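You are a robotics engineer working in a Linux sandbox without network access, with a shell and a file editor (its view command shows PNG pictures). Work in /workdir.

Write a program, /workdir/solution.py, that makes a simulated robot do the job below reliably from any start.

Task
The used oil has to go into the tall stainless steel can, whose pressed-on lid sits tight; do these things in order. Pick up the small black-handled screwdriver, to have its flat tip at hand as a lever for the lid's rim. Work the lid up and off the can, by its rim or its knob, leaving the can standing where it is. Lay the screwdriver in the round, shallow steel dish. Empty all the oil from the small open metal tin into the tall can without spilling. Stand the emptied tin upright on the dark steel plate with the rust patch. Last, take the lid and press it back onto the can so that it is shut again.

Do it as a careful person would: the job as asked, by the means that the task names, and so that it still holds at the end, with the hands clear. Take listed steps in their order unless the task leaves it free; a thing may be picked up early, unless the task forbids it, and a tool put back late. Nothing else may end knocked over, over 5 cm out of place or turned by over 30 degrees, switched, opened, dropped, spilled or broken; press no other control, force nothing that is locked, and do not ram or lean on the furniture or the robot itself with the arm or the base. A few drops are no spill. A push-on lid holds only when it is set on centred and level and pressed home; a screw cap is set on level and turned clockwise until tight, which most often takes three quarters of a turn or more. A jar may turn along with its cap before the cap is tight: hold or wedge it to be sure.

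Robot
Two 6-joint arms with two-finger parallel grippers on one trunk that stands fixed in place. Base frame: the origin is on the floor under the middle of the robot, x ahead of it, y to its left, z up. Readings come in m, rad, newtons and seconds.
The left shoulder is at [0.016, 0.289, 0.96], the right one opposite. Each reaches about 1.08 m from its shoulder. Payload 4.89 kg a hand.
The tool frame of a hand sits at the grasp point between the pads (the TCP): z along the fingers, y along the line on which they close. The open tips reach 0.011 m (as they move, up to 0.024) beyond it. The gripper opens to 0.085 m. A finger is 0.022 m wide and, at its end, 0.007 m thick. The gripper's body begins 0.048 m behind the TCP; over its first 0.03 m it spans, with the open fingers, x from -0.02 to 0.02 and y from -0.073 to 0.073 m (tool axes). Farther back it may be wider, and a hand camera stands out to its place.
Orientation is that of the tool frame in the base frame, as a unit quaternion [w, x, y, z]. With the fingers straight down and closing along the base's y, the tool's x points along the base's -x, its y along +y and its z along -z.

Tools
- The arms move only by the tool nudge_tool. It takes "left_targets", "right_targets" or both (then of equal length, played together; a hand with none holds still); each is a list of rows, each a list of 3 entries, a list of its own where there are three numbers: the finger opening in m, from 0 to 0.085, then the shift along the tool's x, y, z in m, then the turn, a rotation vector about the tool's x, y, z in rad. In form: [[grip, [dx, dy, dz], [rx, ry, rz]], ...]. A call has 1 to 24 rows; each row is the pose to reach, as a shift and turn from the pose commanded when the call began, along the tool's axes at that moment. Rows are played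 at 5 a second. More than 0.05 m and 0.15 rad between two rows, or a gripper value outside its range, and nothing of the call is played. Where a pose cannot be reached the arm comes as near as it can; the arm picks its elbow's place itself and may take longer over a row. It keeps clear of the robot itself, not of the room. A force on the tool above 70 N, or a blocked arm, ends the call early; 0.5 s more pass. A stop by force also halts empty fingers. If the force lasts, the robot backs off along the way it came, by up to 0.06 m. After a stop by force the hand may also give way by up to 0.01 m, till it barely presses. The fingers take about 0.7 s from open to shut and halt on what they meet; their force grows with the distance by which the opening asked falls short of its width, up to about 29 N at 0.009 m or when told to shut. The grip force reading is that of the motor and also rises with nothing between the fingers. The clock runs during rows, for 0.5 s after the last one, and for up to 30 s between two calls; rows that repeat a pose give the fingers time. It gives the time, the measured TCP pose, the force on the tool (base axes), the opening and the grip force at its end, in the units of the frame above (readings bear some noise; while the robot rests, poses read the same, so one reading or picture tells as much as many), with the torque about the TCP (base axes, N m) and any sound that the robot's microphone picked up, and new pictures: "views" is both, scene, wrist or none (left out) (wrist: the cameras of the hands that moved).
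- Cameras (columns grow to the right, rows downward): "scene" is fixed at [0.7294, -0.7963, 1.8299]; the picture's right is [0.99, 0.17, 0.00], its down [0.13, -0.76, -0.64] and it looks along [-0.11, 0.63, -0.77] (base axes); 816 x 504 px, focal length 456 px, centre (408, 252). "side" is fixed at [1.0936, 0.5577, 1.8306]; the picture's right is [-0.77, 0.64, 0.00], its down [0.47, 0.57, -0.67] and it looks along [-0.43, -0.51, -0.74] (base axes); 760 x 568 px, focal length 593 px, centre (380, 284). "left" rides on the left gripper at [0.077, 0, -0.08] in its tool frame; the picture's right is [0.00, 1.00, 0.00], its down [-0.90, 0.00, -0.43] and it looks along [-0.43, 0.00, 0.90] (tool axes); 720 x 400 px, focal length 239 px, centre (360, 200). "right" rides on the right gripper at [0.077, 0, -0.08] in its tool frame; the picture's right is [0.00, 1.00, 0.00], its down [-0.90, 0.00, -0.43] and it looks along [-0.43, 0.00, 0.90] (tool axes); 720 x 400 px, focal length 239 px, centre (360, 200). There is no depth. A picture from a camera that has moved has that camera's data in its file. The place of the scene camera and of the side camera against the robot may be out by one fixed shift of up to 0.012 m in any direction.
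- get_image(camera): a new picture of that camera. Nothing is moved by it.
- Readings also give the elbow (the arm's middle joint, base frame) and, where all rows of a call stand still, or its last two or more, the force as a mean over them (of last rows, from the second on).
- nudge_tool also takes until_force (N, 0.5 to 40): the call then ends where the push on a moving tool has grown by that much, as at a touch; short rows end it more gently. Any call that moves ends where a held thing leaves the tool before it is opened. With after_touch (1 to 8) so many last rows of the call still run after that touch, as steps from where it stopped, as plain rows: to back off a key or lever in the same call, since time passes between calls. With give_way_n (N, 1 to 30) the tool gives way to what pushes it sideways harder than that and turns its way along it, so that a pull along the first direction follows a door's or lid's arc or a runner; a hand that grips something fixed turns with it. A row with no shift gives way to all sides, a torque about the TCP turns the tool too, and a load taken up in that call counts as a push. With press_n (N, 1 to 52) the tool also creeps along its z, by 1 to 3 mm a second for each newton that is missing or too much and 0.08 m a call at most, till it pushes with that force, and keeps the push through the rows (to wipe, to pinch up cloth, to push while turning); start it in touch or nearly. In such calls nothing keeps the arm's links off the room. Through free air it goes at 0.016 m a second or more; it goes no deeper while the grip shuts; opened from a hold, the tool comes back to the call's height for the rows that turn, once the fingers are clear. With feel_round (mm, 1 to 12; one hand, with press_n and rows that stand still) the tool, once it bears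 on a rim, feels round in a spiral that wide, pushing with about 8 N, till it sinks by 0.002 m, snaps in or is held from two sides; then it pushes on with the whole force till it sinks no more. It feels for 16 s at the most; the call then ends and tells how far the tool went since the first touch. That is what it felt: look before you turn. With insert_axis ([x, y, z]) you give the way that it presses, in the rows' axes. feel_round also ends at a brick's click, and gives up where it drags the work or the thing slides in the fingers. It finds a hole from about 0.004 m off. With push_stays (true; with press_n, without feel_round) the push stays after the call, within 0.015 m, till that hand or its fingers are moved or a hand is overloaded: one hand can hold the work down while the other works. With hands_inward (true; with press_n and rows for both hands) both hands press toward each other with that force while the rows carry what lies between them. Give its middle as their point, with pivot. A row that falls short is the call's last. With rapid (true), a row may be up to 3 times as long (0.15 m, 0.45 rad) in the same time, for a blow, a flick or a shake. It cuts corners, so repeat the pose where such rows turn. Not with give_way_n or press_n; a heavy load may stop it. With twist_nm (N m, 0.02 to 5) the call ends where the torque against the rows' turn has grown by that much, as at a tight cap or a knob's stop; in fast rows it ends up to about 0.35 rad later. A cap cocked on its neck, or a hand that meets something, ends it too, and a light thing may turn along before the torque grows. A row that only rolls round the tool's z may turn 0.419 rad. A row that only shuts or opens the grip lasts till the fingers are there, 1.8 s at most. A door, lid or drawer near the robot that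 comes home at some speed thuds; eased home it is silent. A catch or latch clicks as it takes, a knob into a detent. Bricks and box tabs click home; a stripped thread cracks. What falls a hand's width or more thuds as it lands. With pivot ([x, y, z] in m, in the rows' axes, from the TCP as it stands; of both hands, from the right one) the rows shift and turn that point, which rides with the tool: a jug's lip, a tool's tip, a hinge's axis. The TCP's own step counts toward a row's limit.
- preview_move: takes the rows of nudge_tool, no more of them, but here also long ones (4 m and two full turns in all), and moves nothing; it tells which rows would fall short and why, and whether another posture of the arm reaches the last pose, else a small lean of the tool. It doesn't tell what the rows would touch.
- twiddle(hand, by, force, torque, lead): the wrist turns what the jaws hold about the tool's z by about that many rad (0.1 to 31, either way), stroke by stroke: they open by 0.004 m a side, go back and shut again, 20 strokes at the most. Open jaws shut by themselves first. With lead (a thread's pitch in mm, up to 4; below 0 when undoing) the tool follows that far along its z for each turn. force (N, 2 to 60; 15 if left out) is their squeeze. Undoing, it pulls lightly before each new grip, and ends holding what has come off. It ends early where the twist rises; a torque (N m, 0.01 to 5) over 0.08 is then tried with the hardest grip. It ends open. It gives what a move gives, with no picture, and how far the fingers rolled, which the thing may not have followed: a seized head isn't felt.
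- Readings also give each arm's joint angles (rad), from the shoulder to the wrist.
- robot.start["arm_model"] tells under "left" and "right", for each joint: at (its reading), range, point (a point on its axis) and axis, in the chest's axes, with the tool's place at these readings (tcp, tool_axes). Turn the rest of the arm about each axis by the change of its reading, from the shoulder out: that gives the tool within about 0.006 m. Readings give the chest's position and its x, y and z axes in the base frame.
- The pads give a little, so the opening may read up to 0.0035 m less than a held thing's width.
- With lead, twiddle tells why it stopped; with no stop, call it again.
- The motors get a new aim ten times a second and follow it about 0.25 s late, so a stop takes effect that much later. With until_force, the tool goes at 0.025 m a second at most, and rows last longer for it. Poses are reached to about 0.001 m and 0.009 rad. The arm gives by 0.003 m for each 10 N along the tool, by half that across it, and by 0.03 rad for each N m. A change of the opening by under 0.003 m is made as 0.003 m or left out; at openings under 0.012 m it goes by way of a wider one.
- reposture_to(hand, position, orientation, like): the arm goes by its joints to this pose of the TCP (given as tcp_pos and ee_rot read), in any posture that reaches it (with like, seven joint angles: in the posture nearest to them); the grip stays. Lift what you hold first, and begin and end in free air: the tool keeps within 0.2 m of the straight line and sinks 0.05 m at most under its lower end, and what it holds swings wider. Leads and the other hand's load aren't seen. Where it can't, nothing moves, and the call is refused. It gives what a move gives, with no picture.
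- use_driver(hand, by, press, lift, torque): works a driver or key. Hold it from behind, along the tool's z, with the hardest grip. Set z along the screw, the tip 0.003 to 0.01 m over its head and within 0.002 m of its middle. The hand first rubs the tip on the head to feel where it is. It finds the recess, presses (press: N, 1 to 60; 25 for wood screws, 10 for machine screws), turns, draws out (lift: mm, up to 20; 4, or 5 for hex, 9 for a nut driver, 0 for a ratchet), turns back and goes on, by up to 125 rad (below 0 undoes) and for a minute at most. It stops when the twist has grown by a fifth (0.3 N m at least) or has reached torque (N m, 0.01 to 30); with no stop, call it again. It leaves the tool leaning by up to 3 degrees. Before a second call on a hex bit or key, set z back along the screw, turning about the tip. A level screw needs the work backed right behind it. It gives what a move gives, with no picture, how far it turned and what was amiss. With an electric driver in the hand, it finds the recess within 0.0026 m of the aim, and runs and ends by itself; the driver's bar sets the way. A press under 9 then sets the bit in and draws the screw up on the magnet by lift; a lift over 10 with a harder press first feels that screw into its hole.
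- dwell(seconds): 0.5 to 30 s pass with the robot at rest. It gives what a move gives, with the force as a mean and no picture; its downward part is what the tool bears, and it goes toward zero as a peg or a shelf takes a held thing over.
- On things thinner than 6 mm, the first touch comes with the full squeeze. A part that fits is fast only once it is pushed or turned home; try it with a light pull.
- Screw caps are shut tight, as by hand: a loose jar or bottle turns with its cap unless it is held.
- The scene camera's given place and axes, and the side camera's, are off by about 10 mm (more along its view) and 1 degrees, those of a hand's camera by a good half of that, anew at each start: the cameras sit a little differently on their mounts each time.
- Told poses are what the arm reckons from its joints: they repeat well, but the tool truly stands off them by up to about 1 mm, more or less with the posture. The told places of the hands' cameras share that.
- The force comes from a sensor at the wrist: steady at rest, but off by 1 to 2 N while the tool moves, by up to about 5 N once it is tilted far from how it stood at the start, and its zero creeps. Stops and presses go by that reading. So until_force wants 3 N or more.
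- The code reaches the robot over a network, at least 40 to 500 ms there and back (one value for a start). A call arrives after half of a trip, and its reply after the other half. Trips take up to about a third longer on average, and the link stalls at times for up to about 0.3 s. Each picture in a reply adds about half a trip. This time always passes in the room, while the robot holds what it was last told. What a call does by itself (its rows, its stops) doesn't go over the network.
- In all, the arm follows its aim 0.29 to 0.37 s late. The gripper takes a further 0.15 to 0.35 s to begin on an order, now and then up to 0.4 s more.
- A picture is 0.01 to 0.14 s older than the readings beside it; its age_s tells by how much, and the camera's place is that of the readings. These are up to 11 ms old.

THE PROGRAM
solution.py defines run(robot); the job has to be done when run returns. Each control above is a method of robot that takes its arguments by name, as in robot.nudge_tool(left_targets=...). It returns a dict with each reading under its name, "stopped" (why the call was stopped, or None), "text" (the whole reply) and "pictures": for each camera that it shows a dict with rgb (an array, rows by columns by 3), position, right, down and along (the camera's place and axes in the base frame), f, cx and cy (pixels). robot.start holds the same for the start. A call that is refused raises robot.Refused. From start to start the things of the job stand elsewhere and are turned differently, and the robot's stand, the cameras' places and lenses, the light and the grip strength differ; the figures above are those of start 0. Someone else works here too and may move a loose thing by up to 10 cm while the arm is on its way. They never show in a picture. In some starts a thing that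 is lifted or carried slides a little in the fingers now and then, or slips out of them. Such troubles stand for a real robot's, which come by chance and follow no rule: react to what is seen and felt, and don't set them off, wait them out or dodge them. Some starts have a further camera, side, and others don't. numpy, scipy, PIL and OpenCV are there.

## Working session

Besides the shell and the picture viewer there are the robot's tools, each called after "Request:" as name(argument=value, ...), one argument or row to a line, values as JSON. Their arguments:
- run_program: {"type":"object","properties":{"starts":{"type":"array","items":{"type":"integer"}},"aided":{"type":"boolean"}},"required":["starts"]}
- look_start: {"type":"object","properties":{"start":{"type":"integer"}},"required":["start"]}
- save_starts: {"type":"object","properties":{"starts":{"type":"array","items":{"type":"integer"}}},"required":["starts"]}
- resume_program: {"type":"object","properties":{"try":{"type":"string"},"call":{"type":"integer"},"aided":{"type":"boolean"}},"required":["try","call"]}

Start 0 reads:
time_s: 0.0
left_tcp_pos: [0.3425, 0.1831, 1.3132]
left_ee_rot: [0.0, 0.0, 1.0, 0.0]
left_ft_force: [0.0, 0.0, 0.0]
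left_wrist_torque: [0.0, 0.0, 0.0]
left_finger_gap: 0.0851
left_grip_force: 0.1
left_joint angles: [0.326, -0.246, 0.0, 1.332, 1.086, 1.571, 0.326]
left_elbow: [-0.04, 0.4471, 1.3721]
right_tcp_pos: [0.3508, -0.1655, 1.3131]
right_ee_rot: [0.0, 0.0, 1.0, 0.0]
right_ft_force: [0.0, 0.0, 0.0]
right_wrist_torque: [0.0, 0.0, 0.0]
right_finger_gap: 0.0851
right_grip_force: 0.0
right_joint angles: [0.365, -0.204, 0.0, 1.3, 1.098, 1.571, 0.367]
right_elbow: [-0.0229, -0.4439, 1.376]
chest position: [0.0001, -0.0, 0.96]
chest axes: [[1.0, -0.0002, 0.0], [0.0002, 1.0, 0.0], [0.0, 0.0, 1.0]]
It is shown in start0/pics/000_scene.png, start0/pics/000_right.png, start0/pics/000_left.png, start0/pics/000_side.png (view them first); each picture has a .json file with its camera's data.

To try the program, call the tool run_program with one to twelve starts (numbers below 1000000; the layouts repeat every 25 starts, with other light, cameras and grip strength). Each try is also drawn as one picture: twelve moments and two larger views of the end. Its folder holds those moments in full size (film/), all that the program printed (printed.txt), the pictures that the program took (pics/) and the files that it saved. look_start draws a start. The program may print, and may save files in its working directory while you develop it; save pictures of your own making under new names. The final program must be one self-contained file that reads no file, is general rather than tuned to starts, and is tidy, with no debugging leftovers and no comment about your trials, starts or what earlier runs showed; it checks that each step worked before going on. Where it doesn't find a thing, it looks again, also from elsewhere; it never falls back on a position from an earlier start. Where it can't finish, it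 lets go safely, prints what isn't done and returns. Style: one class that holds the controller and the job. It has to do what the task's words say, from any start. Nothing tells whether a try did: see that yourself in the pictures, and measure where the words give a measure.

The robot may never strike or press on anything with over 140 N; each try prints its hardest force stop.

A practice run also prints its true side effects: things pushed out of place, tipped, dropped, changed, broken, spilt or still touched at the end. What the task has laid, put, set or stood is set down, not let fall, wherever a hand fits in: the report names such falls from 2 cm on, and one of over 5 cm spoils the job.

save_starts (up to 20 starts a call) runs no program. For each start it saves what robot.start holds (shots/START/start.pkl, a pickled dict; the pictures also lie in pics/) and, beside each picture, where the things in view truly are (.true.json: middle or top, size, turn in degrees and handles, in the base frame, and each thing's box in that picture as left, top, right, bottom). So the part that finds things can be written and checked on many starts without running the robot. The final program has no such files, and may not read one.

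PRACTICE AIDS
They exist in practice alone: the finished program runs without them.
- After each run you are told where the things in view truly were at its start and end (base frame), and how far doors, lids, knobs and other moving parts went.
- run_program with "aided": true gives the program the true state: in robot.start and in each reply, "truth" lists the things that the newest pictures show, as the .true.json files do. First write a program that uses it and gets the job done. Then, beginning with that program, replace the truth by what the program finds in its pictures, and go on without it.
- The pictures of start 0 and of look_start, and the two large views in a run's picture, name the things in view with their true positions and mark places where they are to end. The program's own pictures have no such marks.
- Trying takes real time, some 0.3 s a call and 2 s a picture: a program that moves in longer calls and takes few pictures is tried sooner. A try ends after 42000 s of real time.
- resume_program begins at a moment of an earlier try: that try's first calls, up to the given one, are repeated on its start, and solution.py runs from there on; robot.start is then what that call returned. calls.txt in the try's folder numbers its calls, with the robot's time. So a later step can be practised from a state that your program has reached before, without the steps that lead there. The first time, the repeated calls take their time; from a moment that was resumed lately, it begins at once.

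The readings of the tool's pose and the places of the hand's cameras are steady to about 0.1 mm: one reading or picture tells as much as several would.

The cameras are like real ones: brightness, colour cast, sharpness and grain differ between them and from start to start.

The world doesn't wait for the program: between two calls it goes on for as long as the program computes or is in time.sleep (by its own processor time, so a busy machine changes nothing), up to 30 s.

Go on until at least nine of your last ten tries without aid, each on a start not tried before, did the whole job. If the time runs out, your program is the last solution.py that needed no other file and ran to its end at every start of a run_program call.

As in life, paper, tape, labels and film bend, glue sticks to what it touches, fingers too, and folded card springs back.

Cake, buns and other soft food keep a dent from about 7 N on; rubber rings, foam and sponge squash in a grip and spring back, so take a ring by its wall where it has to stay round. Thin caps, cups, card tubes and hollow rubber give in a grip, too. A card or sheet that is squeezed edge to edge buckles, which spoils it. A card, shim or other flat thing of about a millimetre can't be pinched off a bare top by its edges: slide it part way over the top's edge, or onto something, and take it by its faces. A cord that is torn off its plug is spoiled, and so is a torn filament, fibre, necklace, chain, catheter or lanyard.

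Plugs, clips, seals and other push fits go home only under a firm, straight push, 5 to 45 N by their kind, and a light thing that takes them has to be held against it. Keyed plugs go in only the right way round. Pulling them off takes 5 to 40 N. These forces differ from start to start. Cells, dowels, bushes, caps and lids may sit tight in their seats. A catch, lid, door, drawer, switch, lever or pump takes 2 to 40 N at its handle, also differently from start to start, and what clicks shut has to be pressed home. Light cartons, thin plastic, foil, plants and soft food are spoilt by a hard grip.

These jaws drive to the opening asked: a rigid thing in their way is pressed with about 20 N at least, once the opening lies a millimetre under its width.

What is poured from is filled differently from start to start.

```bash
cd /workdir; ls -laR . | head -50; nproc; free -g; python3 -c "import cv2, scipy, numpy; print(cv2.__version__, scipy.__version__, numpy.__version__)"; cat start0/pics/*.json
```

```text
.:
total 16
drwxr-xr-x  4 agent agent 4096 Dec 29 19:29 .
drwxr-xr-x 22 root  root  4096 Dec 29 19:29 ..
drwxr-xr-x  2 agent agent 4096 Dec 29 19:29 pics
drwxr-xr-x  3 agent agent 4096 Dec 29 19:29 start0

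./pics:
total 8
drwxr-xr-x 2 agent agent 4096 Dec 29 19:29 .
drwxr-xr-x 4 agent agent 4096 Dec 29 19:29 ..

./start0:
total 12
drwxr-xr-x 3 agent agent 4096 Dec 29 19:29 .
drwxr-xr-x 4 agent agent 4096 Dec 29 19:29 ..
drwxr-xr-x 2 agent agent 4096 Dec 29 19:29 pics

./start0/pics:
total 2124
drwxr-xr-x 2 agent agent   4096 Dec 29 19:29 .
drwxr-xr-x 3 agent agent   4096 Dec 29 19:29 ..
-rw-r--r-- 1 agent agent    191 Jan  1  1970 000_left.json
-rw-r--r-- 1 agent agent 475577 Jan  1  1970 000_left.png
-rw-r--r-- 1 agent agent    196 Jan  1  1970 000_right.json
-rw-r--r-- 1 agent agent 443082 Jan  1  1970 000_right.png
-rw-r--r-- 1 agent agent    198 Jan  1  1970 000_scene.json
-rw-r--r-- 1 agent agent 630466 Jan  1  1970 000_scene.png
-rw-r--r-- 1 agent agent    198 Jan  1  1970 000_side.json
-rw-r--r-- 1 agent agent 592473 Jan  1  1970 000_side.png
2
               total        used        free      shared  buff/cache   available
Mem:               3           0           3           0           0           3
Swap:              0           0           0
4.12.0 1.16.1 2.3.5
{"position": [0.2648, 0.1833, 1.3923], "right": [-0.0, 1.0, 0.0014], "down": [0.903, -0.0007, 0.4296], "along": [0.4296, 0.0014, -0.903], "f": 239.1, "cx": 360.0, "cy": 200.0, "age_s": 0.107}{"position": [0.2737, -0.1654, 1.3938], "right": [0.0012, 1.0, 0.0014], "down": [0.9029, -0.0016, 0.4297], "along": [0.4297, 0.0009, -0.9029], "f": 239.1, "cx": 360.0, "cy": 200.0, "age_s": 0.101}{"position": [0.7294, -0.7963, 1.8299], "right": [0.9855, 0.1697, 0.0], "down": [0.1306, -0.7583, -0.6387], "along": [-0.1084, 0.6295, -0.7694], "f": 456.3, "cx": 408.0, "cy": 252.0, "age_s": 0.106}{"position": [1.0936, 0.5577, 1.8306], "right": [-0.7702, 0.6378, 0.0], "down": [0.4749, 0.5734, -0.6676], "along": [-0.4258, -0.5142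, -0.7445], "f": 592.9, "cx": 380.0, "cy": 284.0, "age_s": 0.101}
```

View /workdir/start0/pics/000_scene.png

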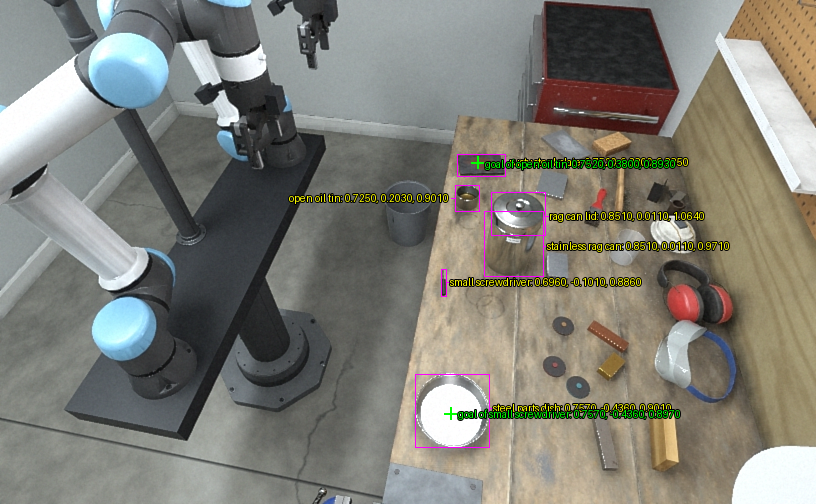

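View /workdir/start0/pics/000_right.png

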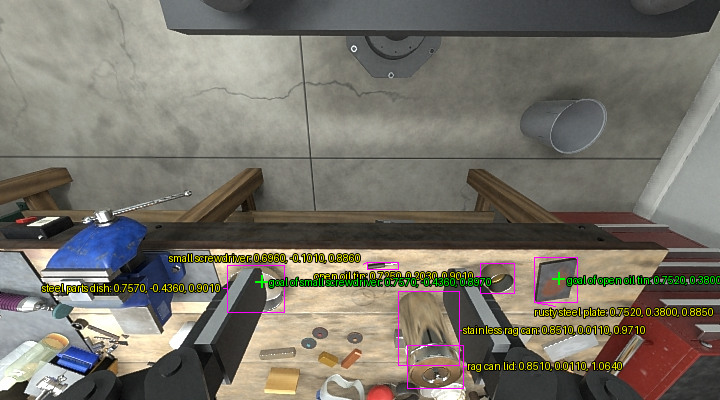

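View /workdir/start0/pics/000_left.png

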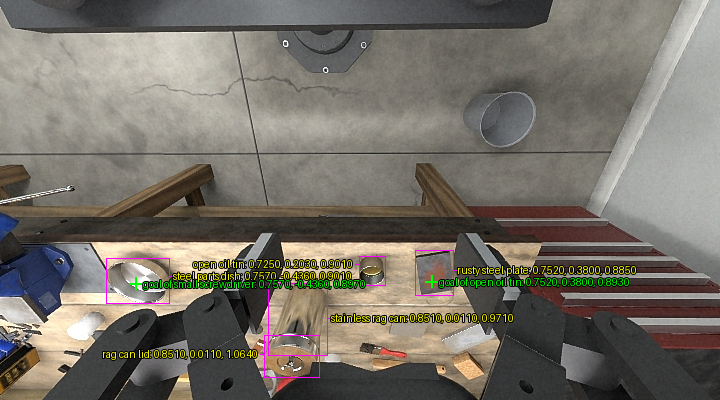

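View /workdir/start0/pics/000_side.png

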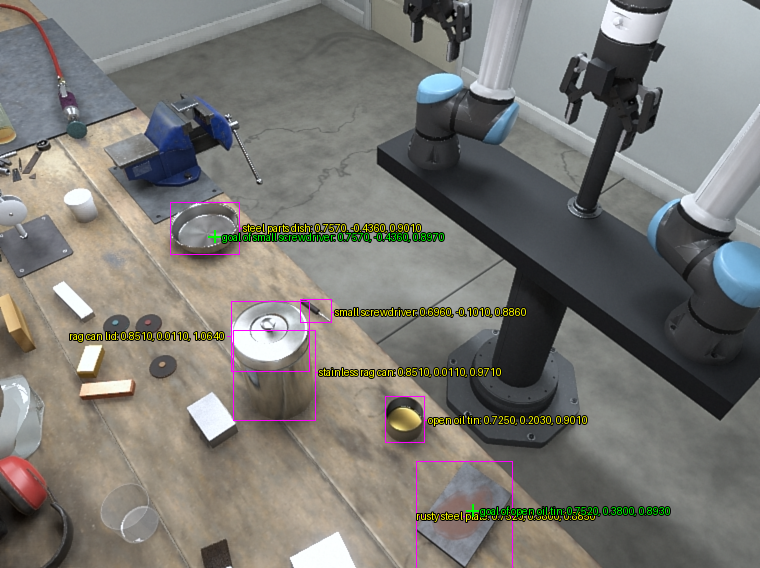

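Request:
save_starts(
  starts=[0,1,2,3,4,5,6,7,8,9,10,11,12,13,14,15,16,17,18,19],
)

```text
shots/0: start.pkl, pics/000_scene.true.json, pics/000_right.true.json, pics/000_left.true.json, pics/000_side.true.json
shots/1: start.pkl, pics/000_scene.true.json, pics/000_right.true.json, pics/000_left.true.json, pics/000_side.true.json
shots/2: start.pkl, pics/000_scene.true.json, pics/000_right.true.json, pics/000_left.true.json, pics/000_side.true.json
shots/3: start.pkl, pics/000_scene.true.json, pics/000_right.true.json, pics/000_left.true.json, pics/000_side.true.json
shots/4: start.pkl, pics/000_scene.true.json, pics/000_right.true.json, pics/000_left.true.json, pics/000_side.true.json
shots/5: start.pkl, pics/000_scene.true.json, pics/000_right.true.json, pics/000_left.true.json, pics/000_side.true.json
shots/6: start.pkl, pics/000_scene.true.json, pics/000_right.true.json, pics/000_left.true.json, pics/000_side.true.json
shots/7: start.pkl, pics/000_scene.true.json, pics/000_right.true.json, pics/000_left.true.json, pics/000_side.true.json
shots/8: start.pkl, pics/000_scene.true.json, pics/000_right.true.json, pics/000_left.true.json, pics/000_side.true.json
shots/9: start.pkl, pics/000_scene.true.json, pics/000_right.true.json, pics/000_left.true.json, pics/000_side.true.json
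shots/10: start.pkl, pics/000_scene.true.json, pics/000_right.true.json, pics/000_left.true.json, pics/000_side.true.json
shots/11: start.pkl, pics/000_scene.true.json, pics/000_right.true.json, pics/000_left.true.json, pics/000_side.true.json
shots/12: start.pkl, pics/000_scene.true.json, pics/000_right.true.json, pics/000_left.true.json, pics/000_side.true.json
shots/13: start.pkl, pics/000_scene.true.json, pics/000_right.true.json, pics/000_left.true.json, pics/000_side.true.json
shots/14: start.pkl, pics/000_scene.true.json, pics/000_right.true.json, pics/000_left.true.json, pics/000_side.true.json
shots/15: start.pkl, pics/000_scene.true.json, pics/000_right.true.json, pics/000_left.true.json, pics/000_side.true.json
shots/16: start.pkl, pics/000_scene.true.json, pics/000_right.true.json, pics/000_left.true.json, pics/000_side.true.json
shots/17: start.pkl, pics/000_scene.true.json, pics/000_right.true.json, pics/000_left.true.json, pics/000_side.true.json
shots/18: start.pkl, pics/000_scene.true.json, pics/000_right.true.json, pics/000_left.true.json, pics/000_side.true.json
shots/19: start.pkl, pics/000_scene.true.json, pics/000_right.true.json, pics/000_left.true.json, pics/000_side.true.json
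```

```bash
cd /workdir; ls -R shots/0 shots/1; cat shots/0/pics/000_scene.true.json; echo; python3 -c "
import pickle
d=pickle.load(open('shots/0/start.pkl','rb'))
for k,v in d.items():
    if k=='pictures':
        for c,p in v.items(): print(c,{kk:(vv if kk!='rgb' else vv.shape) for kk,vv in p.items()})
    else: print(k,':',v)
"
```

```text
shots/0:
pics
start.pkl

shots/0/pics:
000_left.json
000_left.png
000_left.true.json
000_right.json
000_right.png
000_right.true.json
000_scene.json
000_scene.png
000_scene.true.json
000_side.json
000_side.png
000_side.true.json

shots/1:
pics
start.pkl

shots/1/pics:
000_left.json
000_left.png
000_left.true.json
000_right.json
000_right.png
000_right.true.json
000_scene.json
000_scene.png
000_scene.true.json
000_side.json
000_side.png
000_side.true.json
{"time_s": 0.0, "things": [{"name": "small screwdriver", "centre": [0.696, -0.101, 0.886], "size": [0.081, 0.013, 0.013], "yaw": 99.0, "tilt": 0, "foot_top_z": [0.88, 0.893], "box": [441, 269, 446, 296]}, {"name": "stainless rag can", "centre": [0.851, 0.011, 0.971], "size": [0.117, 0.117, 0.182], "yaw": 83.0, "tilt": 0, "foot_top_z": [0.88, 1.062], "box": [484, 211, 543, 276]}, {"name": "steel parts dish", "centre": [0.757, -0.436, 0.901], "size": [0.15, 0.146, 0.042], "yaw": -166.0, "tilt": 0, "foot_top_z": [0.88, 0.922], "box": [415, 374, 489, 447]}, {"name": "open oil tin", "centre": [0.725, 0.203, 0.901], "size": [0.066, 0.066, 0.042], "yaw": -106.0, "tilt": 0, "foot_top_z": [0.88, 0.922], "box": [455, 185, 479, 211]}, {"name": "rusty steel plate", "centre": [0.752, 0.38, 0.885], "size": [0.14, 0.09, 0.01], "yaw": 12.0, "tilt": 0, "foot_top_z": [0.88, 0.89], "box": [457, 154, 505, 176]}, {"name": "rag can lid", "centre": [0.851, 0.011, 1.064], "size": [0.126, 0.126, 0.044],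 "yaw": 83.0, "tilt": 0, "foot_top_z": [1.042, 1.086], "handles": [[0.851, 0.011, 1.08]], "box": [491, 192, 545, 235]}]}
stopped : None
text : time_s: 0.0
left_tcp_pos: [0.3425, 0.1831, 1.3132]
left_ee_rot: [0.0, 0.0, 1.0, 0.0]
left_ft_force: [0.0, 0.0, 0.0]
left_wrist_torque: [0.0, 0.0, 0.0]
left_finger_gap: 0.0851
left_grip_force: 0.1
left_joint angles: [0.326, -0.246, 0.0, 1.332, 1.086, 1.571, 0.326]
left_elbow: [-0.04, 0.4471, 1.3721]
right_tcp_pos: [0.3508, -0.1655, 1.3131]
right_ee_rot: [0.0, 0.0, 1.0, 0.0]
right_ft_force: [0.0, 0.0, 0.0]
right_wrist_torque: [0.0, 0.0, 0.0]
right_finger_gap: 0.0851
right_grip_force: 0.0
right_joint angles: [0.365, -0.204, 0.0, 1.3, 1.098, 1.571, 0.367]
right_elbow: [-0.0229, -0.4439, 1.376]
chest position: [0.0001, -0.0, 0.96]
chest axes: [[1.0, -0.0002, 0.0], [0.0002, 1.0, 0.0], [0.0, 0.0, 1.0]]
time_s : 0.0
left_tcp_pos : [0.3425, 0.1831, 1.3132]
left_ee_rot : [0.0, 0.0, 1.0, 0.0]
left_ft_force : [0.0, 0.0, 0.0]
left_wrist_torque : [0.0, 0.0, 0.0]
left_finger_gap : 0.0851
left_grip_force : 0.1
left_joint angles : [0.326, -0.246, 0.0, 1.332, 1.086, 1.571, 0.326]
left_elbow : [-0.04, 0.4471, 1.3721]
right_tcp_pos : [0.3508, -0.1655, 1.3131]
right_ee_rot : [0.0, 0.0, 1.0, 0.0]
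right_ft_force : [0.0, 0.0, 0.0]
right_wrist_torque : [0.0, 0.0, 0.0]
right_finger_gap : 0.0851
right_grip_force : 0.0
right_joint angles : [0.365, -0.204, 0.0, 1.3, 1.098, 1.571, 0.367]
right_elbow : [-0.0229, -0.4439, 1.376]
chest position : [0.0001, -0.0, 0.96]
chest axes : [[1.0, -0.0002, 0.0], [0.0002, 1.0, 0.0], [0.0, 0.0, 1.0]]
scene {'position': array([ 0.7294, -0.7963,  1.8299]), 'right': array([0.9855, 0.1697, 0.    ]), 'down': array([ 0.1306, -0.7583, -0.6387]), 'along': array([-0.1084,  0.6295, -0.7694]), 'f': 456.3, 'cx': 408.0, 'cy': 252.0, 'age_s': 0.106, 'rgb': (504, 816, 3)}
right {'position': array([ 0.2737, -0.1654,  1.3938]), 'right': array([0.0012, 1.    , 0.0014]), 'down': array([ 0.9029, -0.0016,  0.4297]), 'along': array([ 4.297e-01,  9.000e-04, -9.029e-01]), 'f': 239.1, 'cx': 360.0, 'cy': 200.0, 'age_s': 0.101, 'rgb': (400, 720, 3)}
left {'position': array([0.2648, 0.1833, 1.3923]), 'right': array([-0.    ,  1.    ,  0.0014]), 'down': array([ 9.030e-01, -7.000e-04,  4.296e-01]), 'along': array([ 0.4296,  0.0014, -0.903 ]), 'f': 239.1, 'cx': 360.0, 'cy': 200.0, 'age_s': 0.107, 'rgb': (400, 720, 3)}
side {'position': array([1.0936, 0.5577, 1.8306]), 'right': array([-0.7702,  0.6378,  0.    ]), 'down': array([ 0.4749,  0.5734, -0.6676]), 'along': array([-0.4258, -0.5142, -0.7445]), 'f': 592.9, 'cx': 380.0, 'cy': 284.0, 'age_s': 0.101, 'rgb': (568, 760, 3)}
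arm_model : {'left': {'at': [0.32638, -0.24557, 0.0, 1.33099, 1.08542, 1.57115, 0.3269], 'range': [[-2.96706, 2.96706], [-1.65806, 1.95477], [0.0, 0.0], [0.03491, 2.86234], [-1.15192, 4.76475], [-2.96706, 2.96706], [-3.05433, 3.05433]], 'point': [[0.06, 0.42, 0.0], [0.0158, 0.2893, 0.0], [0.0158, 0.2893, 0.0], [-0.0401, 0.4465, 0.4122], [0.2883, 0.3353, 0.5952], [0.2476, 0.215, 0.5952], [0.3423, 0.183, 0.4952]], 'axis': [[0.0, 0.0, -1.0], [0.3206, 0.9472, 0.0], [0.0, 0.0, 0.0], [0.3206, 0.9472, 0.0], [-0.3206, -0.9472, 0.0], [0.9472, -0.3206, 0.0001], [-0.0002, -0.0002, 1.0]], 'slides': [False, False, False, False, False, False, False], 'tcp': [0.3424, 0.183, 0.3531], 'tool_axes': [[-1.0, -0.0006, -0.0002], [-0.0006, 1.0, 0.0002], [0.0002, 0.0002, -1.0]]}, 'right': {'at': [0.36512, -0.20403, 0.0, 1.30097, 1.09694, 1.57062, 0.36582], 'range': [[-2.96706, 2.96706], [-1.65806, 1.95477], [0.0, 0.0], [0.03491, 2.86234], [-1.15192, 4.76475], [-2.96706, 2.96706], [-3.05433, 3.05433]], 'point': [[0.06, -0.42, 0.0], [0.0107, -0.2911, 0.0], [0.0107, -0.2911, 0.0], [-0.0229, -0.4442, 0.4162], [0.3029, -0.3197, 0.5951], [0.2575, -0.201, 0.5951], [0.3509, -0.1653, 0.4951]], 'axis': [[0.0, 0.0, 1.0], [-0.357, 0.9341, 0.0], [0.0, 0.0, 0.0], [-0.357, 0.9341, 0.0], [0.357, -0.9341, 0.0], [-0.9341, -0.357, -0.0001], [0.0001, 0.0001, -1.0]], 'slides': [False, False, False, False, False, False, False], 'tcp': [0.3509, -0.1653, 0.3531], 'tool_axes': [[-1.0, 0.0007, -0.0001], [0.0007, 1.0, 0.0001], [0.0001, 0.0001, -1.0]]}}
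```

Request:
save_starts(
  starts=[20,21,22,23,24,25,26,27,28,29,30,31,32,33,34,35,36,37,38,39],
)

```text
shots/20: start.pkl, pics/000_scene.true.json, pics/000_right.true.json, pics/000_left.true.json, pics/000_side.true.json
shots/21: start.pkl, pics/000_scene.true.json, pics/000_right.true.json, pics/000_left.true.json, pics/000_side.true.json
shots/22: start.pkl, pics/000_scene.true.json, pics/000_right.true.json, pics/000_left.true.json, pics/000_side.true.json
shots/23: start.pkl, pics/000_scene.true.json, pics/000_right.true.json, pics/000_left.true.json, pics/000_side.true.json
shots/24: start.pkl, pics/000_scene.true.json, pics/000_right.true.json, pics/000_left.true.json, pics/000_side.true.json
shots/25: start.pkl, pics/000_scene.true.json, pics/000_right.true.json, pics/000_left.true.json, pics/000_side.true.json
shots/26: start.pkl, pics/000_scene.true.json, pics/000_right.true.json, pics/000_left.true.json, pics/000_side.true.json
shots/27: start.pkl, pics/000_scene.true.json, pics/000_right.true.json, pics/000_left.true.json, pics/000_side.true.json
shots/28: start.pkl, pics/000_scene.true.json, pics/000_right.true.json, pics/000_left.true.json, pics/000_side.true.json
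shots/29: start.pkl, pics/000_scene.true.json, pics/000_right.true.json, pics/000_left.true.json, pics/000_side.true.json
shots/30: start.pkl, pics/000_scene.true.json, pics/000_right.true.json, pics/000_left.true.json, pics/000_side.true.json
shots/31: start.pkl, pics/000_scene.true.json, pics/000_right.true.json, pics/000_left.true.json, pics/000_side.true.json
shots/32: start.pkl, pics/000_scene.true.json, pics/000_right.true.json, pics/000_left.true.json, pics/000_side.true.json
shots/33: start.pkl, pics/000_scene.true.json, pics/000_right.true.json, pics/000_left.true.json, pics/000_side.true.json
shots/34: start.pkl, pics/000_scene.true.json, pics/000_right.true.json, pics/000_left.true.json, pics/000_side.true.json
shots/35: start.pkl, pics/000_scene.true.json, pics/000_right.true.json, pics/000_left.true.json, pics/000_side.true.json
shots/36: start.pkl, pics/000_scene.true.json, pics/000_right.true.json, pics/000_left.true.json, pics/000_side.true.json
shots/37: start.pkl, pics/000_scene.true.json, pics/000_right.true.json, pics/000_left.true.json, pics/000_side.true.json
shots/38: start.pkl, pics/000_scene.true.json, pics/000_right.true.json, pics/000_left.true.json, pics/000_side.true.json
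shots/39: start.pkl, pics/000_scene.true.json, pics/000_right.true.json, pics/000_left.true.json, pics/000_side.true.json
```

```bash
cd /workdir; cat > tab.py <<'E'
import json,pickle,glob,sys
import numpy as np
for s in range(40):
    d=pickle.load(open(f'shots/{s}/start.pkl','rb'))
    th={}
    for f in glob.glob(f'shots/{s}/pics/*.true.json'):
        for t in json.load(open(f))['things']: th[t['name']]=t
    print(s,list(d['pictures']),d['left_tcp_pos'],d['right_tcp_pos'],d['chest position'],d['pictures']['scene']['position'],d['pictures']['scene']['f'],d['pictures']['left']['f'],d['pictures']['left']['rgb'].shape)
    for n,t in sorted(th.items()): print('    ',n,t['centre'],t['size'],t['yaw'],t['foot_top_z'],t.get('handles',''))
E
python3 tab.py | head -200
```

```text
0 ['scene', 'right', 'left', 'side'] [0.3425, 0.1831, 1.3132] [0.3508, -0.1655, 1.3131] [0.0001, -0.0, 0.96] [ 0.7294 -0.7963  1.8299] 456.3 239.1 (400, 720, 3)
     open oil tin [0.725, 0.203, 0.901] [0.066, 0.066, 0.042] -106.0 [0.88, 0.922] 
     rag can lid [0.851, 0.011, 1.064] [0.126, 0.126, 0.044] 83.0 [1.042, 1.086] [[0.851, 0.011, 1.08]]
     rusty steel plate [0.752, 0.38, 0.885] [0.14, 0.09, 0.01] 12.0 [0.88, 0.89] 
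     small screwdriver [0.696, -0.101, 0.886] [0.081, 0.013, 0.013] 99.0 [0.88, 0.893] 
     stainless rag can [0.851, 0.011, 0.971] [0.117, 0.117, 0.182] 83.0 [0.88, 1.062] 
     steel parts dish [0.757, -0.436, 0.901] [0.15, 0.146, 0.042] -166.0 [0.88, 0.922] 
1 ['scene', 'right', 'left', 'side'] [0.3596, 0.1455, 1.3132] [0.3445, -0.1779, 1.3761] [-0.0, 0.0001, 0.9599] [0.603  0.6427 1.9648] 489.4 239.1 (400, 720, 3)
     open oil tin [0.579, 0.173, 0.901] [0.066, 0.066, 0.042] 166.0 [0.88, 0.922] 
     rag can lid [0.689, 0.021, 1.064] [0.126, 0.126, 0.044] 3.0 [1.042, 1.086] [[0.689, 0.021, 1.08]]
     rusty steel plate [0.599, 0.387, 0.885] [0.14, 0.09, 0.01] -73.0 [0.88, 0.89] 
     small screwdriver [0.633, -0.141, 0.886] [0.081, 0.013, 0.013] -12.0 [0.88, 0.893] 
     stainless rag can [0.689, 0.021, 0.971] [0.117, 0.117, 0.182] 3.0 [0.88, 1.062] 
     steel parts dish [0.799, -0.501, 0.901] [0.15, 0.146, 0.042] 0.0 [0.88, 0.922] 
2 ['scene', 'right', 'left', 'side'] [0.3356, 0.1946, 1.3131] [0.3678, -0.123, 1.3131] [-0.0001, -0.0, 0.96] [1.21   0.3403 2.0623] 540.1 239.1 (400, 720, 3)
     open oil tin [0.727, 0.278, 0.901] [0.066, 0.066, 0.042] -26.0 [0.88, 0.922] 
     rag can lid [0.804, 0.1, 1.064] [0.126, 0.126, 0.044] -8.0 [1.042, 1.086] [[0.804, 0.1, 1.08]]
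     rusty steel plate [0.817, 0.539, 0.885] [0.14, 0.09, 0.01] 74.0 [0.88, 0.89] 
     small screwdriver [0.764, -0.205, 0.886] [0.081, 0.013, 0.013] 144.0 [0.88, 0.893] 
     stainless rag can [0.804, 0.1, 0.971] [0.117, 0.117, 0.182] -8.0 [0.88, 1.062] 
     steel parts dish [0.749, -0.534, 0.901] [0.15, 0.146, 0.042] -166.0 [0.88, 0.922] 
3 ['scene', 'right', 'left', 'side'] [0.3502, 0.1669, 1.3133] [0.342, -0.1837, 1.3129] [-0.0, 0.0, 0.9599] [0.9514 0.558  1.8883] 516.5 239.1 (400, 720, 3)
     open oil tin [0.621, 0.227, 0.901] [0.066, 0.066, 0.042] 53.0 [0.88, 0.922] 
     rag can lid [0.71, 0.01, 1.064] [0.126, 0.126, 0.044] -106.0 [1.042, 1.086] [[0.71, 0.01, 1.08]]
     rusty steel plate [0.683, 0.39, 0.885] [0.14, 0.09, 0.01] 27.0 [0.88, 0.89] 
     small screwdriver [0.61, -0.34, 0.886] [0.081, 0.013, 0.013] 40.0 [0.88, 0.893] 
     stainless rag can [0.71, 0.01, 0.971] [0.117, 0.117, 0.182] -106.0 [0.88, 1.062] 
     steel parts dish [0.621, -0.497, 0.901] [0.15, 0.146, 0.042] -121.0 [0.88, 0.922] 
4 ['scene', 'right', 'left', 'side'] [0.337, 0.1915, 1.3131] [0.3787, -0.0848, 1.313] [0.0, -0.0001, 0.9601] [0.8715 0.7275 1.8221] 540.3 239.1 (400, 720, 3)
     open oil tin [0.617, 0.039, 0.901] [0.066, 0.066, 0.042] 22.0 [0.88, 0.922] 
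     rag can lid [0.706, 0.235, 1.064] [0.126, 0.126, 0.044] -139.0 [1.042, 1.086] [[0.706, 0.235, 1.08]]
     rusty steel plate [0.651, 0.422, 0.885] [0.14, 0.09, 0.01] -146.0 [0.88, 0.89] 
     small screwdriver [0.664, -0.06, 0.886] [0.081, 0.013, 0.013] -173.0 [0.88, 0.893] 
     stainless rag can [0.706, 0.235, 0.971] [0.117, 0.117, 0.182] -139.0 [0.88, 1.062] 
     steel parts dish [0.699, -0.345, 0.901] [0.15, 0.146, 0.042] 125.0 [0.88, 0.922] 
5 ['scene', 'right', 'left', 'side'] [0.3637, 0.1345, 1.3422] [0.3523, -0.1624, 1.3131] [-0.0001, 0.0, 0.96] [ 0.5226 -0.6214  1.8489] 615.1 239.1 (400, 720, 3)
     open oil tin [0.674, 0.133, 0.901] [0.066, 0.066, 0.042] 49.0 [0.88, 0.922] 
     rag can lid [0.649, -0.092, 1.064] [0.126, 0.126, 0.044] 47.0 [1.042, 1.086] [[0.649, -0.092, 1.08]]
     rusty steel plate [0.624, 0.413, 0.885] [0.14, 0.09, 0.01] 42.0 [0.88, 0.89] 
     small screwdriver [0.578, -0.289, 0.886] [0.081, 0.013, 0.013] -85.0 [0.88, 0.893] 
     stainless rag can [0.649, -0.092, 0.971] [0.117, 0.117, 0.182] 47.0 [0.88, 1.062] 
     steel parts dish [0.686, -0.28, 0.901] [0.15, 0.146, 0.042] 81.0 [0.88, 0.922] 
6 ['scene', 'right', 'left', 'side'] [0.3356, 0.1949, 1.3122] [0.369, -0.1194, 1.3124] [0.0001, -0.0001, 0.96] [0.7472 1.0041 1.7141] 465.9 239.1 (400, 720, 3)
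     open oil tin [0.694, 0.376, 0.901] [0.066, 0.066, 0.042] 27.0 [0.88, 0.922] 
     rag can lid [0.733, 0.11, 1.064] [0.126, 0.126, 0.044] -11.0 [1.042, 1.086] [[0.733, 0.11, 1.08]]
     rusty steel plate [0.657, 0.56, 0.885] [0.14, 0.09, 0.01] 87.0 [0.88, 0.89] 
     small screwdriver [0.642, -0.138, 0.886] [0.081, 0.013, 0.013] 151.0 [0.88, 0.893] 
     stainless rag can [0.733, 0.11, 0.971] [0.117, 0.117, 0.182] -11.0 [0.88, 1.062] 
     steel parts dish [0.765, -0.448, 0.901] [0.15, 0.146, 0.042] 25.0 [0.88, 0.922] 
7 ['scene', 'right', 'left', 'side'] [0.3449, 0.1767, 1.3138] [0.3422, -0.1831, 1.3512] [-0.0001, 0.0001, 0.96] [ 0.946  -0.558   1.9314] 449.5 239.1 (400, 720, 3)
     open oil tin [0.758, 0.187, 0.901] [0.066, 0.066, 0.042] -89.0 [0.88, 0.922] 
     rag can lid [0.743, -0.019, 1.064] [0.126, 0.126, 0.044] -138.0 [1.042, 1.086] [[0.743, -0.019, 1.08]]
     rusty steel plate [0.711, 0.383, 0.885] [0.14, 0.09, 0.01] 172.0 [0.88, 0.89] 
     small screwdriver [0.68, -0.138, 0.886] [0.081, 0.013, 0.013] 20.0 [0.88, 0.893] 
     stainless rag can [0.743, -0.019, 0.971] [0.117, 0.117, 0.182] -138.0 [0.88, 1.062] 
     steel parts dish [0.702, -0.391, 0.901] [0.15, 0.146, 0.042] 45.0 [0.88, 0.922] 
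8 ['scene', 'right', 'left', 'side'] [0.3367, 0.1929, 1.3127] [0.3645, -0.1314, 1.3456] [0.0, -0.0002, 0.96] [ 0.6427 -0.658   1.7341] 457.4 239.1 (400, 720, 3)
     open oil tin [0.605, 0.04, 0.901] [0.066, 0.066, 0.042] -1.0 [0.88, 0.922] 
     rag can lid [0.794, 0.124, 1.064] [0.126, 0.126, 0.044] 20.0 [1.042, 1.086] [[0.794, 0.124, 1.08]]
     rusty steel plate [0.7, 0.447, 0.885] [0.14, 0.09, 0.01] 45.0 [0.88, 0.89] 
     small screwdriver [0.658, -0.043, 0.886] [0.081, 0.013, 0.013] 125.0 [0.88, 0.893] 
     stainless rag can [0.794, 0.124, 0.971] [0.117, 0.117, 0.182] 20.0 [0.88, 1.062] 
     steel parts dish [0.651, -0.238, 0.901] [0.15, 0.146, 0.042] 152.0 [0.88, 0.922] 
9 ['scene', 'right', 'left', 'side'] [0.3623, 0.1383, 1.3122] [0.3532, -0.1609, 1.3129] [0.0, 0.0001, 0.96] [ 0.6457 -0.8115  1.8662] 466.3 239.1 (400, 720, 3)
     open oil tin [0.733, 0.192, 0.901] [0.066, 0.066, 0.042] -17.0 [0.88, 0.922] 
     rag can lid [0.799, 0.018, 1.064] [0.126, 0.126, 0.044] 170.0 [1.042, 1.086] [[0.799, 0.018, 1.08]]
     rusty steel plate [0.754, 0.52, 0.885] [0.14, 0.09, 0.01] -66.0 [0.88, 0.89] 
     small screwdriver [0.742, -0.104, 0.886] [0.081, 0.013, 0.013] -16.0 [0.88, 0.893] 
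     stainless rag can [0.799, 0.018, 0.971] [0.117, 0.117, 0.182] 170.0 [0.88, 1.062] 
     steel parts dish [0.779, -0.432, 0.901] [0.15, 0.146, 0.042] -120.0 [0.88, 0.922] 
10 ['scene', 'right', 'left', 'side'] [0.3803, 0.2831, 1.3134] [0.3689, -0.1197, 1.3129] [0.0001, -0.0, 0.96] [ 1.1384 -0.2993  1.9688] 506.3 239.1 (400, 720, 3)
     open oil tin [0.644, 0.247, 0.901] [0.066, 0.066, 0.042] 32.0 [0.88, 0.922] 
     rag can lid [0.796, 0.16, 1.064] [0.126, 0.126, 0.044] 10.0 [1.042, 1.086] [[0.796, 0.16, 1.08]]
     rusty steel plate [0.815, 0.513, 0.885] [0.14, 0.09, 0.01] -74.0 [0.88, 0.89] 
     small screwdriver [0.74, -0.075, 0.886] [0.081, 0.013, 0.013] 57.0 [0.88, 0.893] 
     stainless rag can [0.796, 0.16, 0.971] [0.117, 0.117, 0.182] 10.0 [0.88, 1.062] 
     steel parts dish [0.73, -0.347, 0.901] [0.15, 0.146, 0.042] 80.0 [0.88, 0.922] 
11 ['scene', 'right', 'left', 'side'] [0.3552, 0.1548, 1.3131] [0.344, -0.1815, 1.313] [-0.0001, 0.0, 0.96] [1.1425 0.4468 1.9617] 514.8 239.1 (400, 720, 3)
     open oil tin [0.696, 0.154, 0.901] [0.066, 0.066, 0.042] 155.0 [0.88, 0.922] 
     rag can lid [0.736, -0.017, 1.064] [0.126, 0.126, 0.044] 35.0 [1.042, 1.086] [[0.736, -0.017, 1.08]]
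     rusty steel plate [0.749, 0.507, 0.885] [0.14, 0.09, 0.01] -95.0 [0.88, 0.89] 
     small screwdriver [0.701, -0.187, 0.886] [0.081, 0.013, 0.013] -60.0 [0.88, 0.893] 
     stainless rag can [0.736, -0.017, 0.971] [0.117, 0.117, 0.182] 35.0 [0.88, 1.062] 
     steel parts dish [0.744, -0.345, 0.901] [0.15, 0.146, 0.042] 11.0 [0.88, 0.922] 
12 ['scene', 'right', 'left', 'side'] [0.3604, 0.1445, 1.3127] [0.3579, -0.1494, 1.3126] [0.0, 0.0001, 0.9601] [1.1299 0.4417 2.0759] 560.6 239.1 (400, 720, 3)
     open oil tin [0.709, 0.207, 0.901] [0.066, 0.066, 0.042] -169.0 [0.88, 0.922] 
     rag can lid [0.79, -0.003, 1.064] [0.126, 0.126, 0.044] -72.0 [1.042, 1.086] [[0.79, -0.003, 1.08]]
     rusty steel plate [0.687, 0.549, 0.885] [0.14, 0.09, 0.01] 20.0 [0.88, 0.89] 
     small screwdriver [0.695, -0.218, 0.886] [0.081, 0.013, 0.013] -162.0 [0.88, 0.893] 
     stainless rag can [0.79, -0.003, 0.971] [0.117, 0.117, 0.182] -72.0 [0.88, 1.062] 
     steel parts dish [0.759, -0.519, 0.901] [0.15, 0.146, 0.042] -48.0 [0.88, 0.922] 
13 ['scene', 'right', 'left', 'side'] [0.3655, 0.1306, 1.3131] [0.3673, -0.1245, 1.3129] [0.0, 0.0, 0.9599] [ 1.1924 -0.4157  1.8493] 527.2 239.1 (400, 720, 3)
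     open oil tin [0.647, 0.195, 0.901] [0.066, 0.066, 0.042] 64.0 [0.88, 0.922] 
     rag can lid [0.774, -0.01, 1.064] [0.126, 0.126, 0.044] -78.0 [1.042, 1.086] [[0.774, -0.01, 1.08]]
     rusty steel plate [0.703, 0.503, 0.885] [0.14, 0.09, 0.01] 49.0 [0.88, 0.89] 
     small screwdriver [0.698, -0.159, 0.886] [0.081, 0.013, 0.013] -95.0 [0.88, 0.893] 
     stainless rag can [0.774, -0.01, 0.971] [0.117, 0.117, 0.182] -78.0 [0.88, 1.062] 
     steel parts dish [0.693, -0.343, 0.901] [0.15, 0.146, 0.042] -156.0 [0.88, 0.922] 
14 ['scene', 'right', 'left', 'side'] [0.3441, 0.1797, 1.3477] [0.3568, -0.1521, 1.3707] [-0.0001, 0.0001, 0.9601] [0.6451 0.7178 1.881 ] 474.4 239.1 (400, 720, 3)
     open oil tin [0.72, 0.074, 0.901] [0.066, 0.066, 0.042] 96.0 [0.88, 0.922] 
     rag can lid [0.884, 0.038, 1.064] [0.126, 0.126, 0.044] 175.0 [1.042, 1.086] [[0.884, 0.038, 1.08]]
     rusty steel plate [0.811, 0.405, 0.885] [0.14, 0.09, 0.01] -41.0 [0.88, 0.89] 
     small screwdriver [0.719, -0.207, 0.886] [0.081, 0.013, 0.013] 97.0 [0.88, 0.893] 
     stainless rag can [0.884, 0.038, 0.971] [0.117, 0.117, 0.182] 175.0 [0.88, 1.062] 
     steel parts dish [0.757, -0.433, 0.901] [0.15, 0.146, 0.042] 139.0 [0.88, 0.922] 
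15 ['scene', 'right', 'left', 'side'] [0.3785, 0.087, 1.3673] [0.3432, -0.1813, 1.3442] [-0.0002, -0.0, 0.9601] [0.743  0.6031 1.8965] 496.0 239.1 (400, 720, 3)
     open oil tin [0.647, 0.178, 0.901] [0.066, 0.066, 0.042] 96.0 [0.88, 0.922] 
     rag can lid [0.779, -0.039, 1.064] [0.126, 0.126, 0.044] 138.0 [1.042, 1.086] [[0.779, -0.039, 1.08]]
     rusty steel plate [0.768, 0.328, 0.885] [0.14, 0.09, 0.01] 22.0 [0.88, 0.89] 
     small screwdriver [0.741, -0.317, 0.886] [0.081, 0.013, 0.013] -142.0 [0.88, 0.893] 
     stainless rag can [0.779, -0.039, 0.971] [0.117, 0.117, 0.182] 138.0 [0.88, 1.062] 
     steel parts dish [0.725, -0.534, 0.901] [0.15, 0.146, 0.042] 114.0 [0.88, 0.922] 
16 ['scene', 'right', 'left', 'side'] [0.3425, 0.1831, 1.3131] [0.3625, -0.1389, 1.3409] [0.0, -0.0, 0.96] [ 0.7451 -1.046   2.0503] 628.1 239.1 (400, 720, 3)
     open oil tin [0.587, 0.318, 0.901] [0.066, 0.066, 0.042] 152.0 [0.88, 0.922] 
     rag can lid [0.72, 0.07, 1.064] [0.126, 0.126, 0.044] 97.0 [1.042, 1.086] [[0.72, 0.07, 1.08]]
     rusty steel plate [0.609, 0.523, 0.885] [0.14, 0.09, 0.01] 51.0 [0.88, 0.89] 
     small screwdriver [0.684, -0.093, 0.886] [0.081, 0.013, 0.013] 41.0 [0.88, 0.893] 
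     stainless rag can [0.72, 0.07, 0.971] [0.117, 0.117, 0.182] 97.0 [0.88, 1.062] 
     steel parts dish [0.728, -0.388, 0.901] [0.15, 0.146, 0.042] -32.0 [0.88, 0.922] 
17 ['scene', 'right', 'left', 'side'] [0.3661, 0.1285, 1.3133] [0.3376, -0.1908, 1.3125] [-0.0001, -0.0002, 0.9603] [ 0.903  -0.6607  1.8566] 458.9 239.1 (400, 720, 3)
     open oil tin [0.593, 0.006, 0.901] [0.066, 0.066, 0.042] 120.0 [0.88, 0.922] 
     rag can lid [0.768, -0.029, 1.064] [0.126, 0.126, 0.044] -2.0 [1.042, 1.086] [[0.768, -0.029, 1.08]]
     rusty steel plate [0.672, 0.283, 0.885] [0.14, 0.09, 0.01] -121.0 [0.88, 0.89] 
     small screwdriver [0.718, -0.194, 0.886] [0.081, 0.013, 0.013] -36.0 [0.88, 0.893] 
     stainless rag can [0.768, -0.029, 0.971] [0.117, 0.117, 0.182] -2.0 [0.88, 1.062] 
     steel parts dish [0.718, -0.378, 0.901] [0.15, 0.146, 0.042] -38.0 [0.88, 0.922] 
18 ['scene', 'right', 'left', 'side'] [0.3595, 0.1461, 1.313] [0.3612, -0.1416, 1.3131] [-0.0, 0.0001, 0.96] [ 0.9967 -0.5671  1.9198] 466.6 239.1 (400, 720, 3)
     open oil tin [0.612, 0.069, 0.901] [0.066, 0.066, 0.042] -157.0 [0.88, 0.922] 
     rag can lid [0.759, 0.044, 1.064] [0.126, 0.126, 0.044] -136.0 [1.042, 1.086] [[0.759, 0.044, 1.08]]
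     rusty steel plate [0.701, 0.337, 0.885] [0.14, 0.09, 0.01] 8.0 [0.88, 0.89] 
     small screwdriver [0.727, -0.24, 0.886] [0.081, 0.013, 0.013] -60.0 [0.88, 0.893] 
     stainless rag can [0.759, 0.044, 0.971] [0.117, 0.117, 0.182] -136.0 [0.88, 1.062] 
     steel parts dish [0.693, -0.472, 0.901] [0.15, 0.146, 0.042] 91.0 [0.88, 0.922] 
19 ['scene', 'right', 'left', 'side'] [0.3339, 0.1975, 1.3649] [0.3684, -0.1235, 1.3125] [-0.0002, -0.0001, 0.9601] [ 0.9938 -0.6324  1.8613] 428.1 239.1 (400, 720, 3)
     open oil tin [0.817, 0.271, 0.901] [0.066, 0.066, 0.042] -15.0 [0.88, 0.922] 
     rag can lid [0.751, 0.034, 1.064] [0.126, 0.126, 0.044] 83.0 [1.042, 1.086] [[0.751, 0.034, 1.08]]
     rusty steel plate [0.731, 0.574, 0.885] [0.14, 0.09, 0.01] 77.0 [0.88, 0.89] 
     small screwdriver [0.701, -0.125, 0.886] [0.081, 0.013, 0.013] -35.0 [0.88, 0.893] 
     stainless rag can [0.751, 0.034, 0.971] [0.117, 0.117, 0.182] 83.0 [0.88, 1.062] 
     steel parts dish [0.776, -0.362, 0.901] [0.15, 0.146, 0.042] 78.0 [0.88, 0.922] 
20 ['scene', 'right', 'left', 'side'] [0.3288, 0.2065, 1.3364] [0.3657, -0.1302, 1.3378] [-0.0, 0.0001, 0.9599] [0.5619 0.6606 1.9035] 561.9 239.1 (400, 720, 3)
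     open oil tin [0.748, 0.211, 0.901] [0.066, 0.066, 0.042] 70.0 [0.88, 0.922] 
     rag can lid [0.775, 0.071, 1.064] [0.126, 0.126, 0.044] 65.0 [1.042, 1.086] [[0.775, 0.071, 1.08]]
     rusty steel plate [0.783, 0.361, 0.885] [0.14, 0.09, 0.01] 84.0 [0.88, 0.89] 
     small screwdriver [0.701, -0.106, 0.886] [0.081, 0.013, 0.013] -29.0 [0.88, 0.893] 
     stainless rag can [0.775, 0.071, 0.971] [0.117, 0.117, 0.182] 65.0 [0.88, 1.062] 
     steel parts dish [0.773, -0.248, 0.901] [0.15, 0.146, 0.042] -26.0 [0.88, 0.922] 
21 ['scene', 'right', 'left', 'side'] [0.335, 0.1956, 1.3129] [0.3692, -0.1208, 1.3134] [-0.0003, -0.0001, 0.9601] [0.5049 0.8708 1.6574] 515.1 239.1 (400, 720, 3)
     open oil tin [0.715, 0.241, 0.901] [0.066, 0.066, 0.042] -66.0 [0.88, 0.922] 
     rag can lid [0.81, 0.115, 1.064] [0.126, 0.126, 0.044] 100.0 [1.042, 1.086] [[0.81, 0.115, 1.08]]
     rusty steel plate [0.843, 0.368, 0.885] [0.14, 0.09, 0.01] -71.0 [0.88, 0.89] 
     small screwdriver [0.73, -0.107, 0.886] [0.081, 0.013, 0.013] 168.0 [0.88, 0.893] 
     stainless rag can [0.81, 0.115, 0.971] [0.117, 0.117, 0.182] 100.0 [0.88, 1.062] 
     steel parts dish [0.817, -0.452, 0.901] [0.15, 0.146, 0.042] 104.0 [0.88, 0.922] 
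22 ['scene', 'right', 'left', 'side'] [0.3816, 0.072, 1.3129] [0.3833, -0.2796, 1.313] [-0.0001, -0.0001, 0.96] [ 1.0868 -0.7056  1.761 ] 481.4 239.1 (400, 720, 3)
     open oil tin [0.633, 0.1, 0.901] [0.066, 0.066, 0.042] -111.0 [0.88, 0.922] 
     rag can lid [0.816, -0.134, 1.064] [0.126, 0.126, 0.044] 76.0 [1.042, 1.086] [[0.816, -0.134, 1.08]]
     rusty steel plate [0.77, 0.338, 0.885] [0.14, 0.09, 0.01] 170.0 [0.88, 0.89] 
     small screwdriver [0.699, -0.319, 0.886] [0.081, 0.013, 0.013] 138.0 [0.88, 0.893] 
     stainless rag can [0.816, -0.134, 0.971] [0.117, 0.117, 0.182] 76.0 [0.88, 1.062] 
     steel parts dish [0.713, -0.461, 0.901] [0.15, 0.146, 0.042] 84.0 [0.88, 0.922] 
23 ['scene', 'right', 'left', 'side'] [0.3656, 0.1306, 1.3131] [0.3457, -0.1767, 1.3126] [0.0001, 0.0001, 0.96] [0.9589 0.6004 1.8619] 539.0 239.1 (400, 720, 3)
     open oil tin [0.642, 0.067, 0.901] [0.066, 0.066, 0.042] -153.0 [0.88, 0.922] 
     rag can lid [0.791, -0.005, 1.064] [0.126, 0.126, 0.044] 83.0 [1.042, 1.086] [[0.791, -0.005, 1.08]]
     rusty steel plate [0.739, 0.32, 0.885] [0.14, 0.09, 0.01] -160.0 [0.88, 0.89] 
     small screwdriver [0.634, -0.241, 0.886] [0.081, 0.013, 0.013] -31.0 [0.88, 0.893] 
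     stainless rag can [0.791, -0.005, 0.971] [0.117, 0.117, 0.182] 83.0 [0.88, 1.062] 
     steel parts dish [0.808, -0.503, 0.901] [0.15, 0.146, 0.042] 132.0 [0.88, 0.922] 
24 ['scene', 'right', 'left', 'side'] [0.3613, 0.1417, 1.3128] [0.3586, -0.1483, 1.313] [0.0001, 0.0, 0.96] [ 0.7217 -0.8661  1.8141] 428.5 239.1 (400, 720, 3)
     open oil tin [0.602, 0.088, 0.901] [0.066, 0.066, 0.042] 156.0 [0.88, 0.922] 
     rag can lid [0.804, 0.091, 1.064] [0.126, 0.126, 0.044] 78.0 [1.042, 1.086] [[0.804, 0.091, 1.08]]
     rusty steel plate [0.604, 0.451, 0.885] [0.14, 0.09, 0.01] 57.0 [0.88, 0.89] 
     small screwdriver [0.648, -0.086, 0.886] [0.081, 0.013, 0.013] 116.0 [0.88, 0.893] 
     stainless rag can [0.804, 0.091, 0.971] [0.117, 0.117, 0.182] 78.0 [0.88, 1.062] 
     steel parts dish [0.62, -0.516, 0.901] [0.15, 0.146, 0.042] 86.0 [0.88, 0.922] 
25 ['scene', 'right', 'left', 'side'] [0.343, 0.1814, 1.3558] [0.3623, -0.1376, 1.3747] [-0.0001, -0.0001, 0.96] [0.8936 0.5454 1.9417] 487.9 239.1 (400, 720, 3)
     open oil tin [0.725, 0.203, 0.901] [0.066, 0.066, 0.042] -106.0 [0.88, 0.922] 
     rag can lid [0.851, 0.011, 1.064] [0.126, 0.126, 0.044] 83.0 [1.042, 1.086] [[0.851, 0.011, 1.08]]
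     rusty steel plate [0.752, 0.38, 0.885] [0.14, 0.09, 0.01] 12.0 [0.88, 0.89] 
     small screwdriver [0.696, -0.101, 0.886] [0.081, 0.013, 0.013] 99.0 [0.88, 0.893] 
     stainless rag can [0.851, 0.011, 0.971] [0.117, 0.117, 0.182] 83.0 [0.88, 1.062] 
     steel parts dish [0.757, -0.436, 0.901] [0.15, 0.146, 0.042] -166.0 [0.88, 0.922] 
26 ['scene', 'right', 'left', 'side'] [0.3685, 0.1203, 1.3128] [0.3637, -0.1353, 1.3125] [-0.0, -0.0001, 0.9601] [1.073  0.4103 1.9984] 641.0 239.1 (400, 720, 3)
     open oil tin [0.579, 0.173, 0.901] [0.066, 0.066, 0.042] 166.0 [0.88, 0.922] 
     rag can lid [0.689, 0.021, 1.064] [0.126, 0.126, 0.044] 3.0 [1.042, 1.086] [[0.689, 0.021, 1.08]]
     rusty steel plate [0.599, 0.387, 0.885] [0.14, 0.09, 0.01] -73.0 [0.88, 0.89] 
     small screwdriver [0.633, -0.141, 0.886] [0.081, 0.013, 0.013] -12.0 [0.88, 0.893] 
     stainless rag can [0.689, 0.021, 0.971] [0.117, 0.117, 0.182] 3.0 [0.88, 1.062] 
     steel parts dish [0.799, -0.501, 0.901] [0.15, 0.146, 0.042] 0.0 [0.88, 0.922] 
27 ['scene', 'right', 'left', 'side'] [0.3262, 0.2104, 1.313] [0.366, -0.1291, 1.3128] [-0.0001, -0.0, 0.9601] [0.6473 0.9803 1.7306] 448.1 239.1 (400, 720, 3)
     open oil tin [0.727, 0.278, 0.901] [0.066, 0.066, 0.042] -26.0 [0.88, 0.922] 
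     rag can lid [0.804, 0.1, 1.064] [0.126, 0.126, 0.044] -8.0 [1.042, 1.086] [[0.804, 0.1, 1.08]]
     rusty steel plate [0.817, 0.539, 0.885] [0.14, 0.09, 0.01] 74.0 [0.88, 0.89] 
     small screwdriver [0.764, -0.205, 0.886] [0.081, 0.013, 0.013] 144.0 [0.88, 0.893] 
     stainless rag can [0.804, 0.1, 0.971] [0.117, 0.117, 0.182] -8.0 [0.88, 1.062] 
     steel parts dish [0.749, -0.534, 0.901] [0.15, 0.146, 0.042] -166.0 [0.88, 0.922] 
28 ['scene', 'right', 'left', 'side'] [0.366, 0.1294, 1.3128] [0.3525, -0.163, 1.3131] [0.0001, 0.0001, 0.9601] [ 0.826  -0.8005  1.8441] 443.7 239.1 (400, 720, 3)
     open oil tin [0.621, 0.227, 0.901] [0.066, 0.066, 0.042] 53.0 [0.88, 0.922] 
     rag can lid [0.71, 0.01, 1.064] [0.126, 0.126, 0.044] -106.0 [1.042, 1.086] [[0.71, 0.01, 1.08]]
     rusty steel plate [0.683, 0.39, 0.885] [0.14, 0.09, 0.01] 27.0 [0.88, 0.89] Exception ignored on flushing sys.stdout:
BrokenPipeError: [Errno 32] Broken pipe
```

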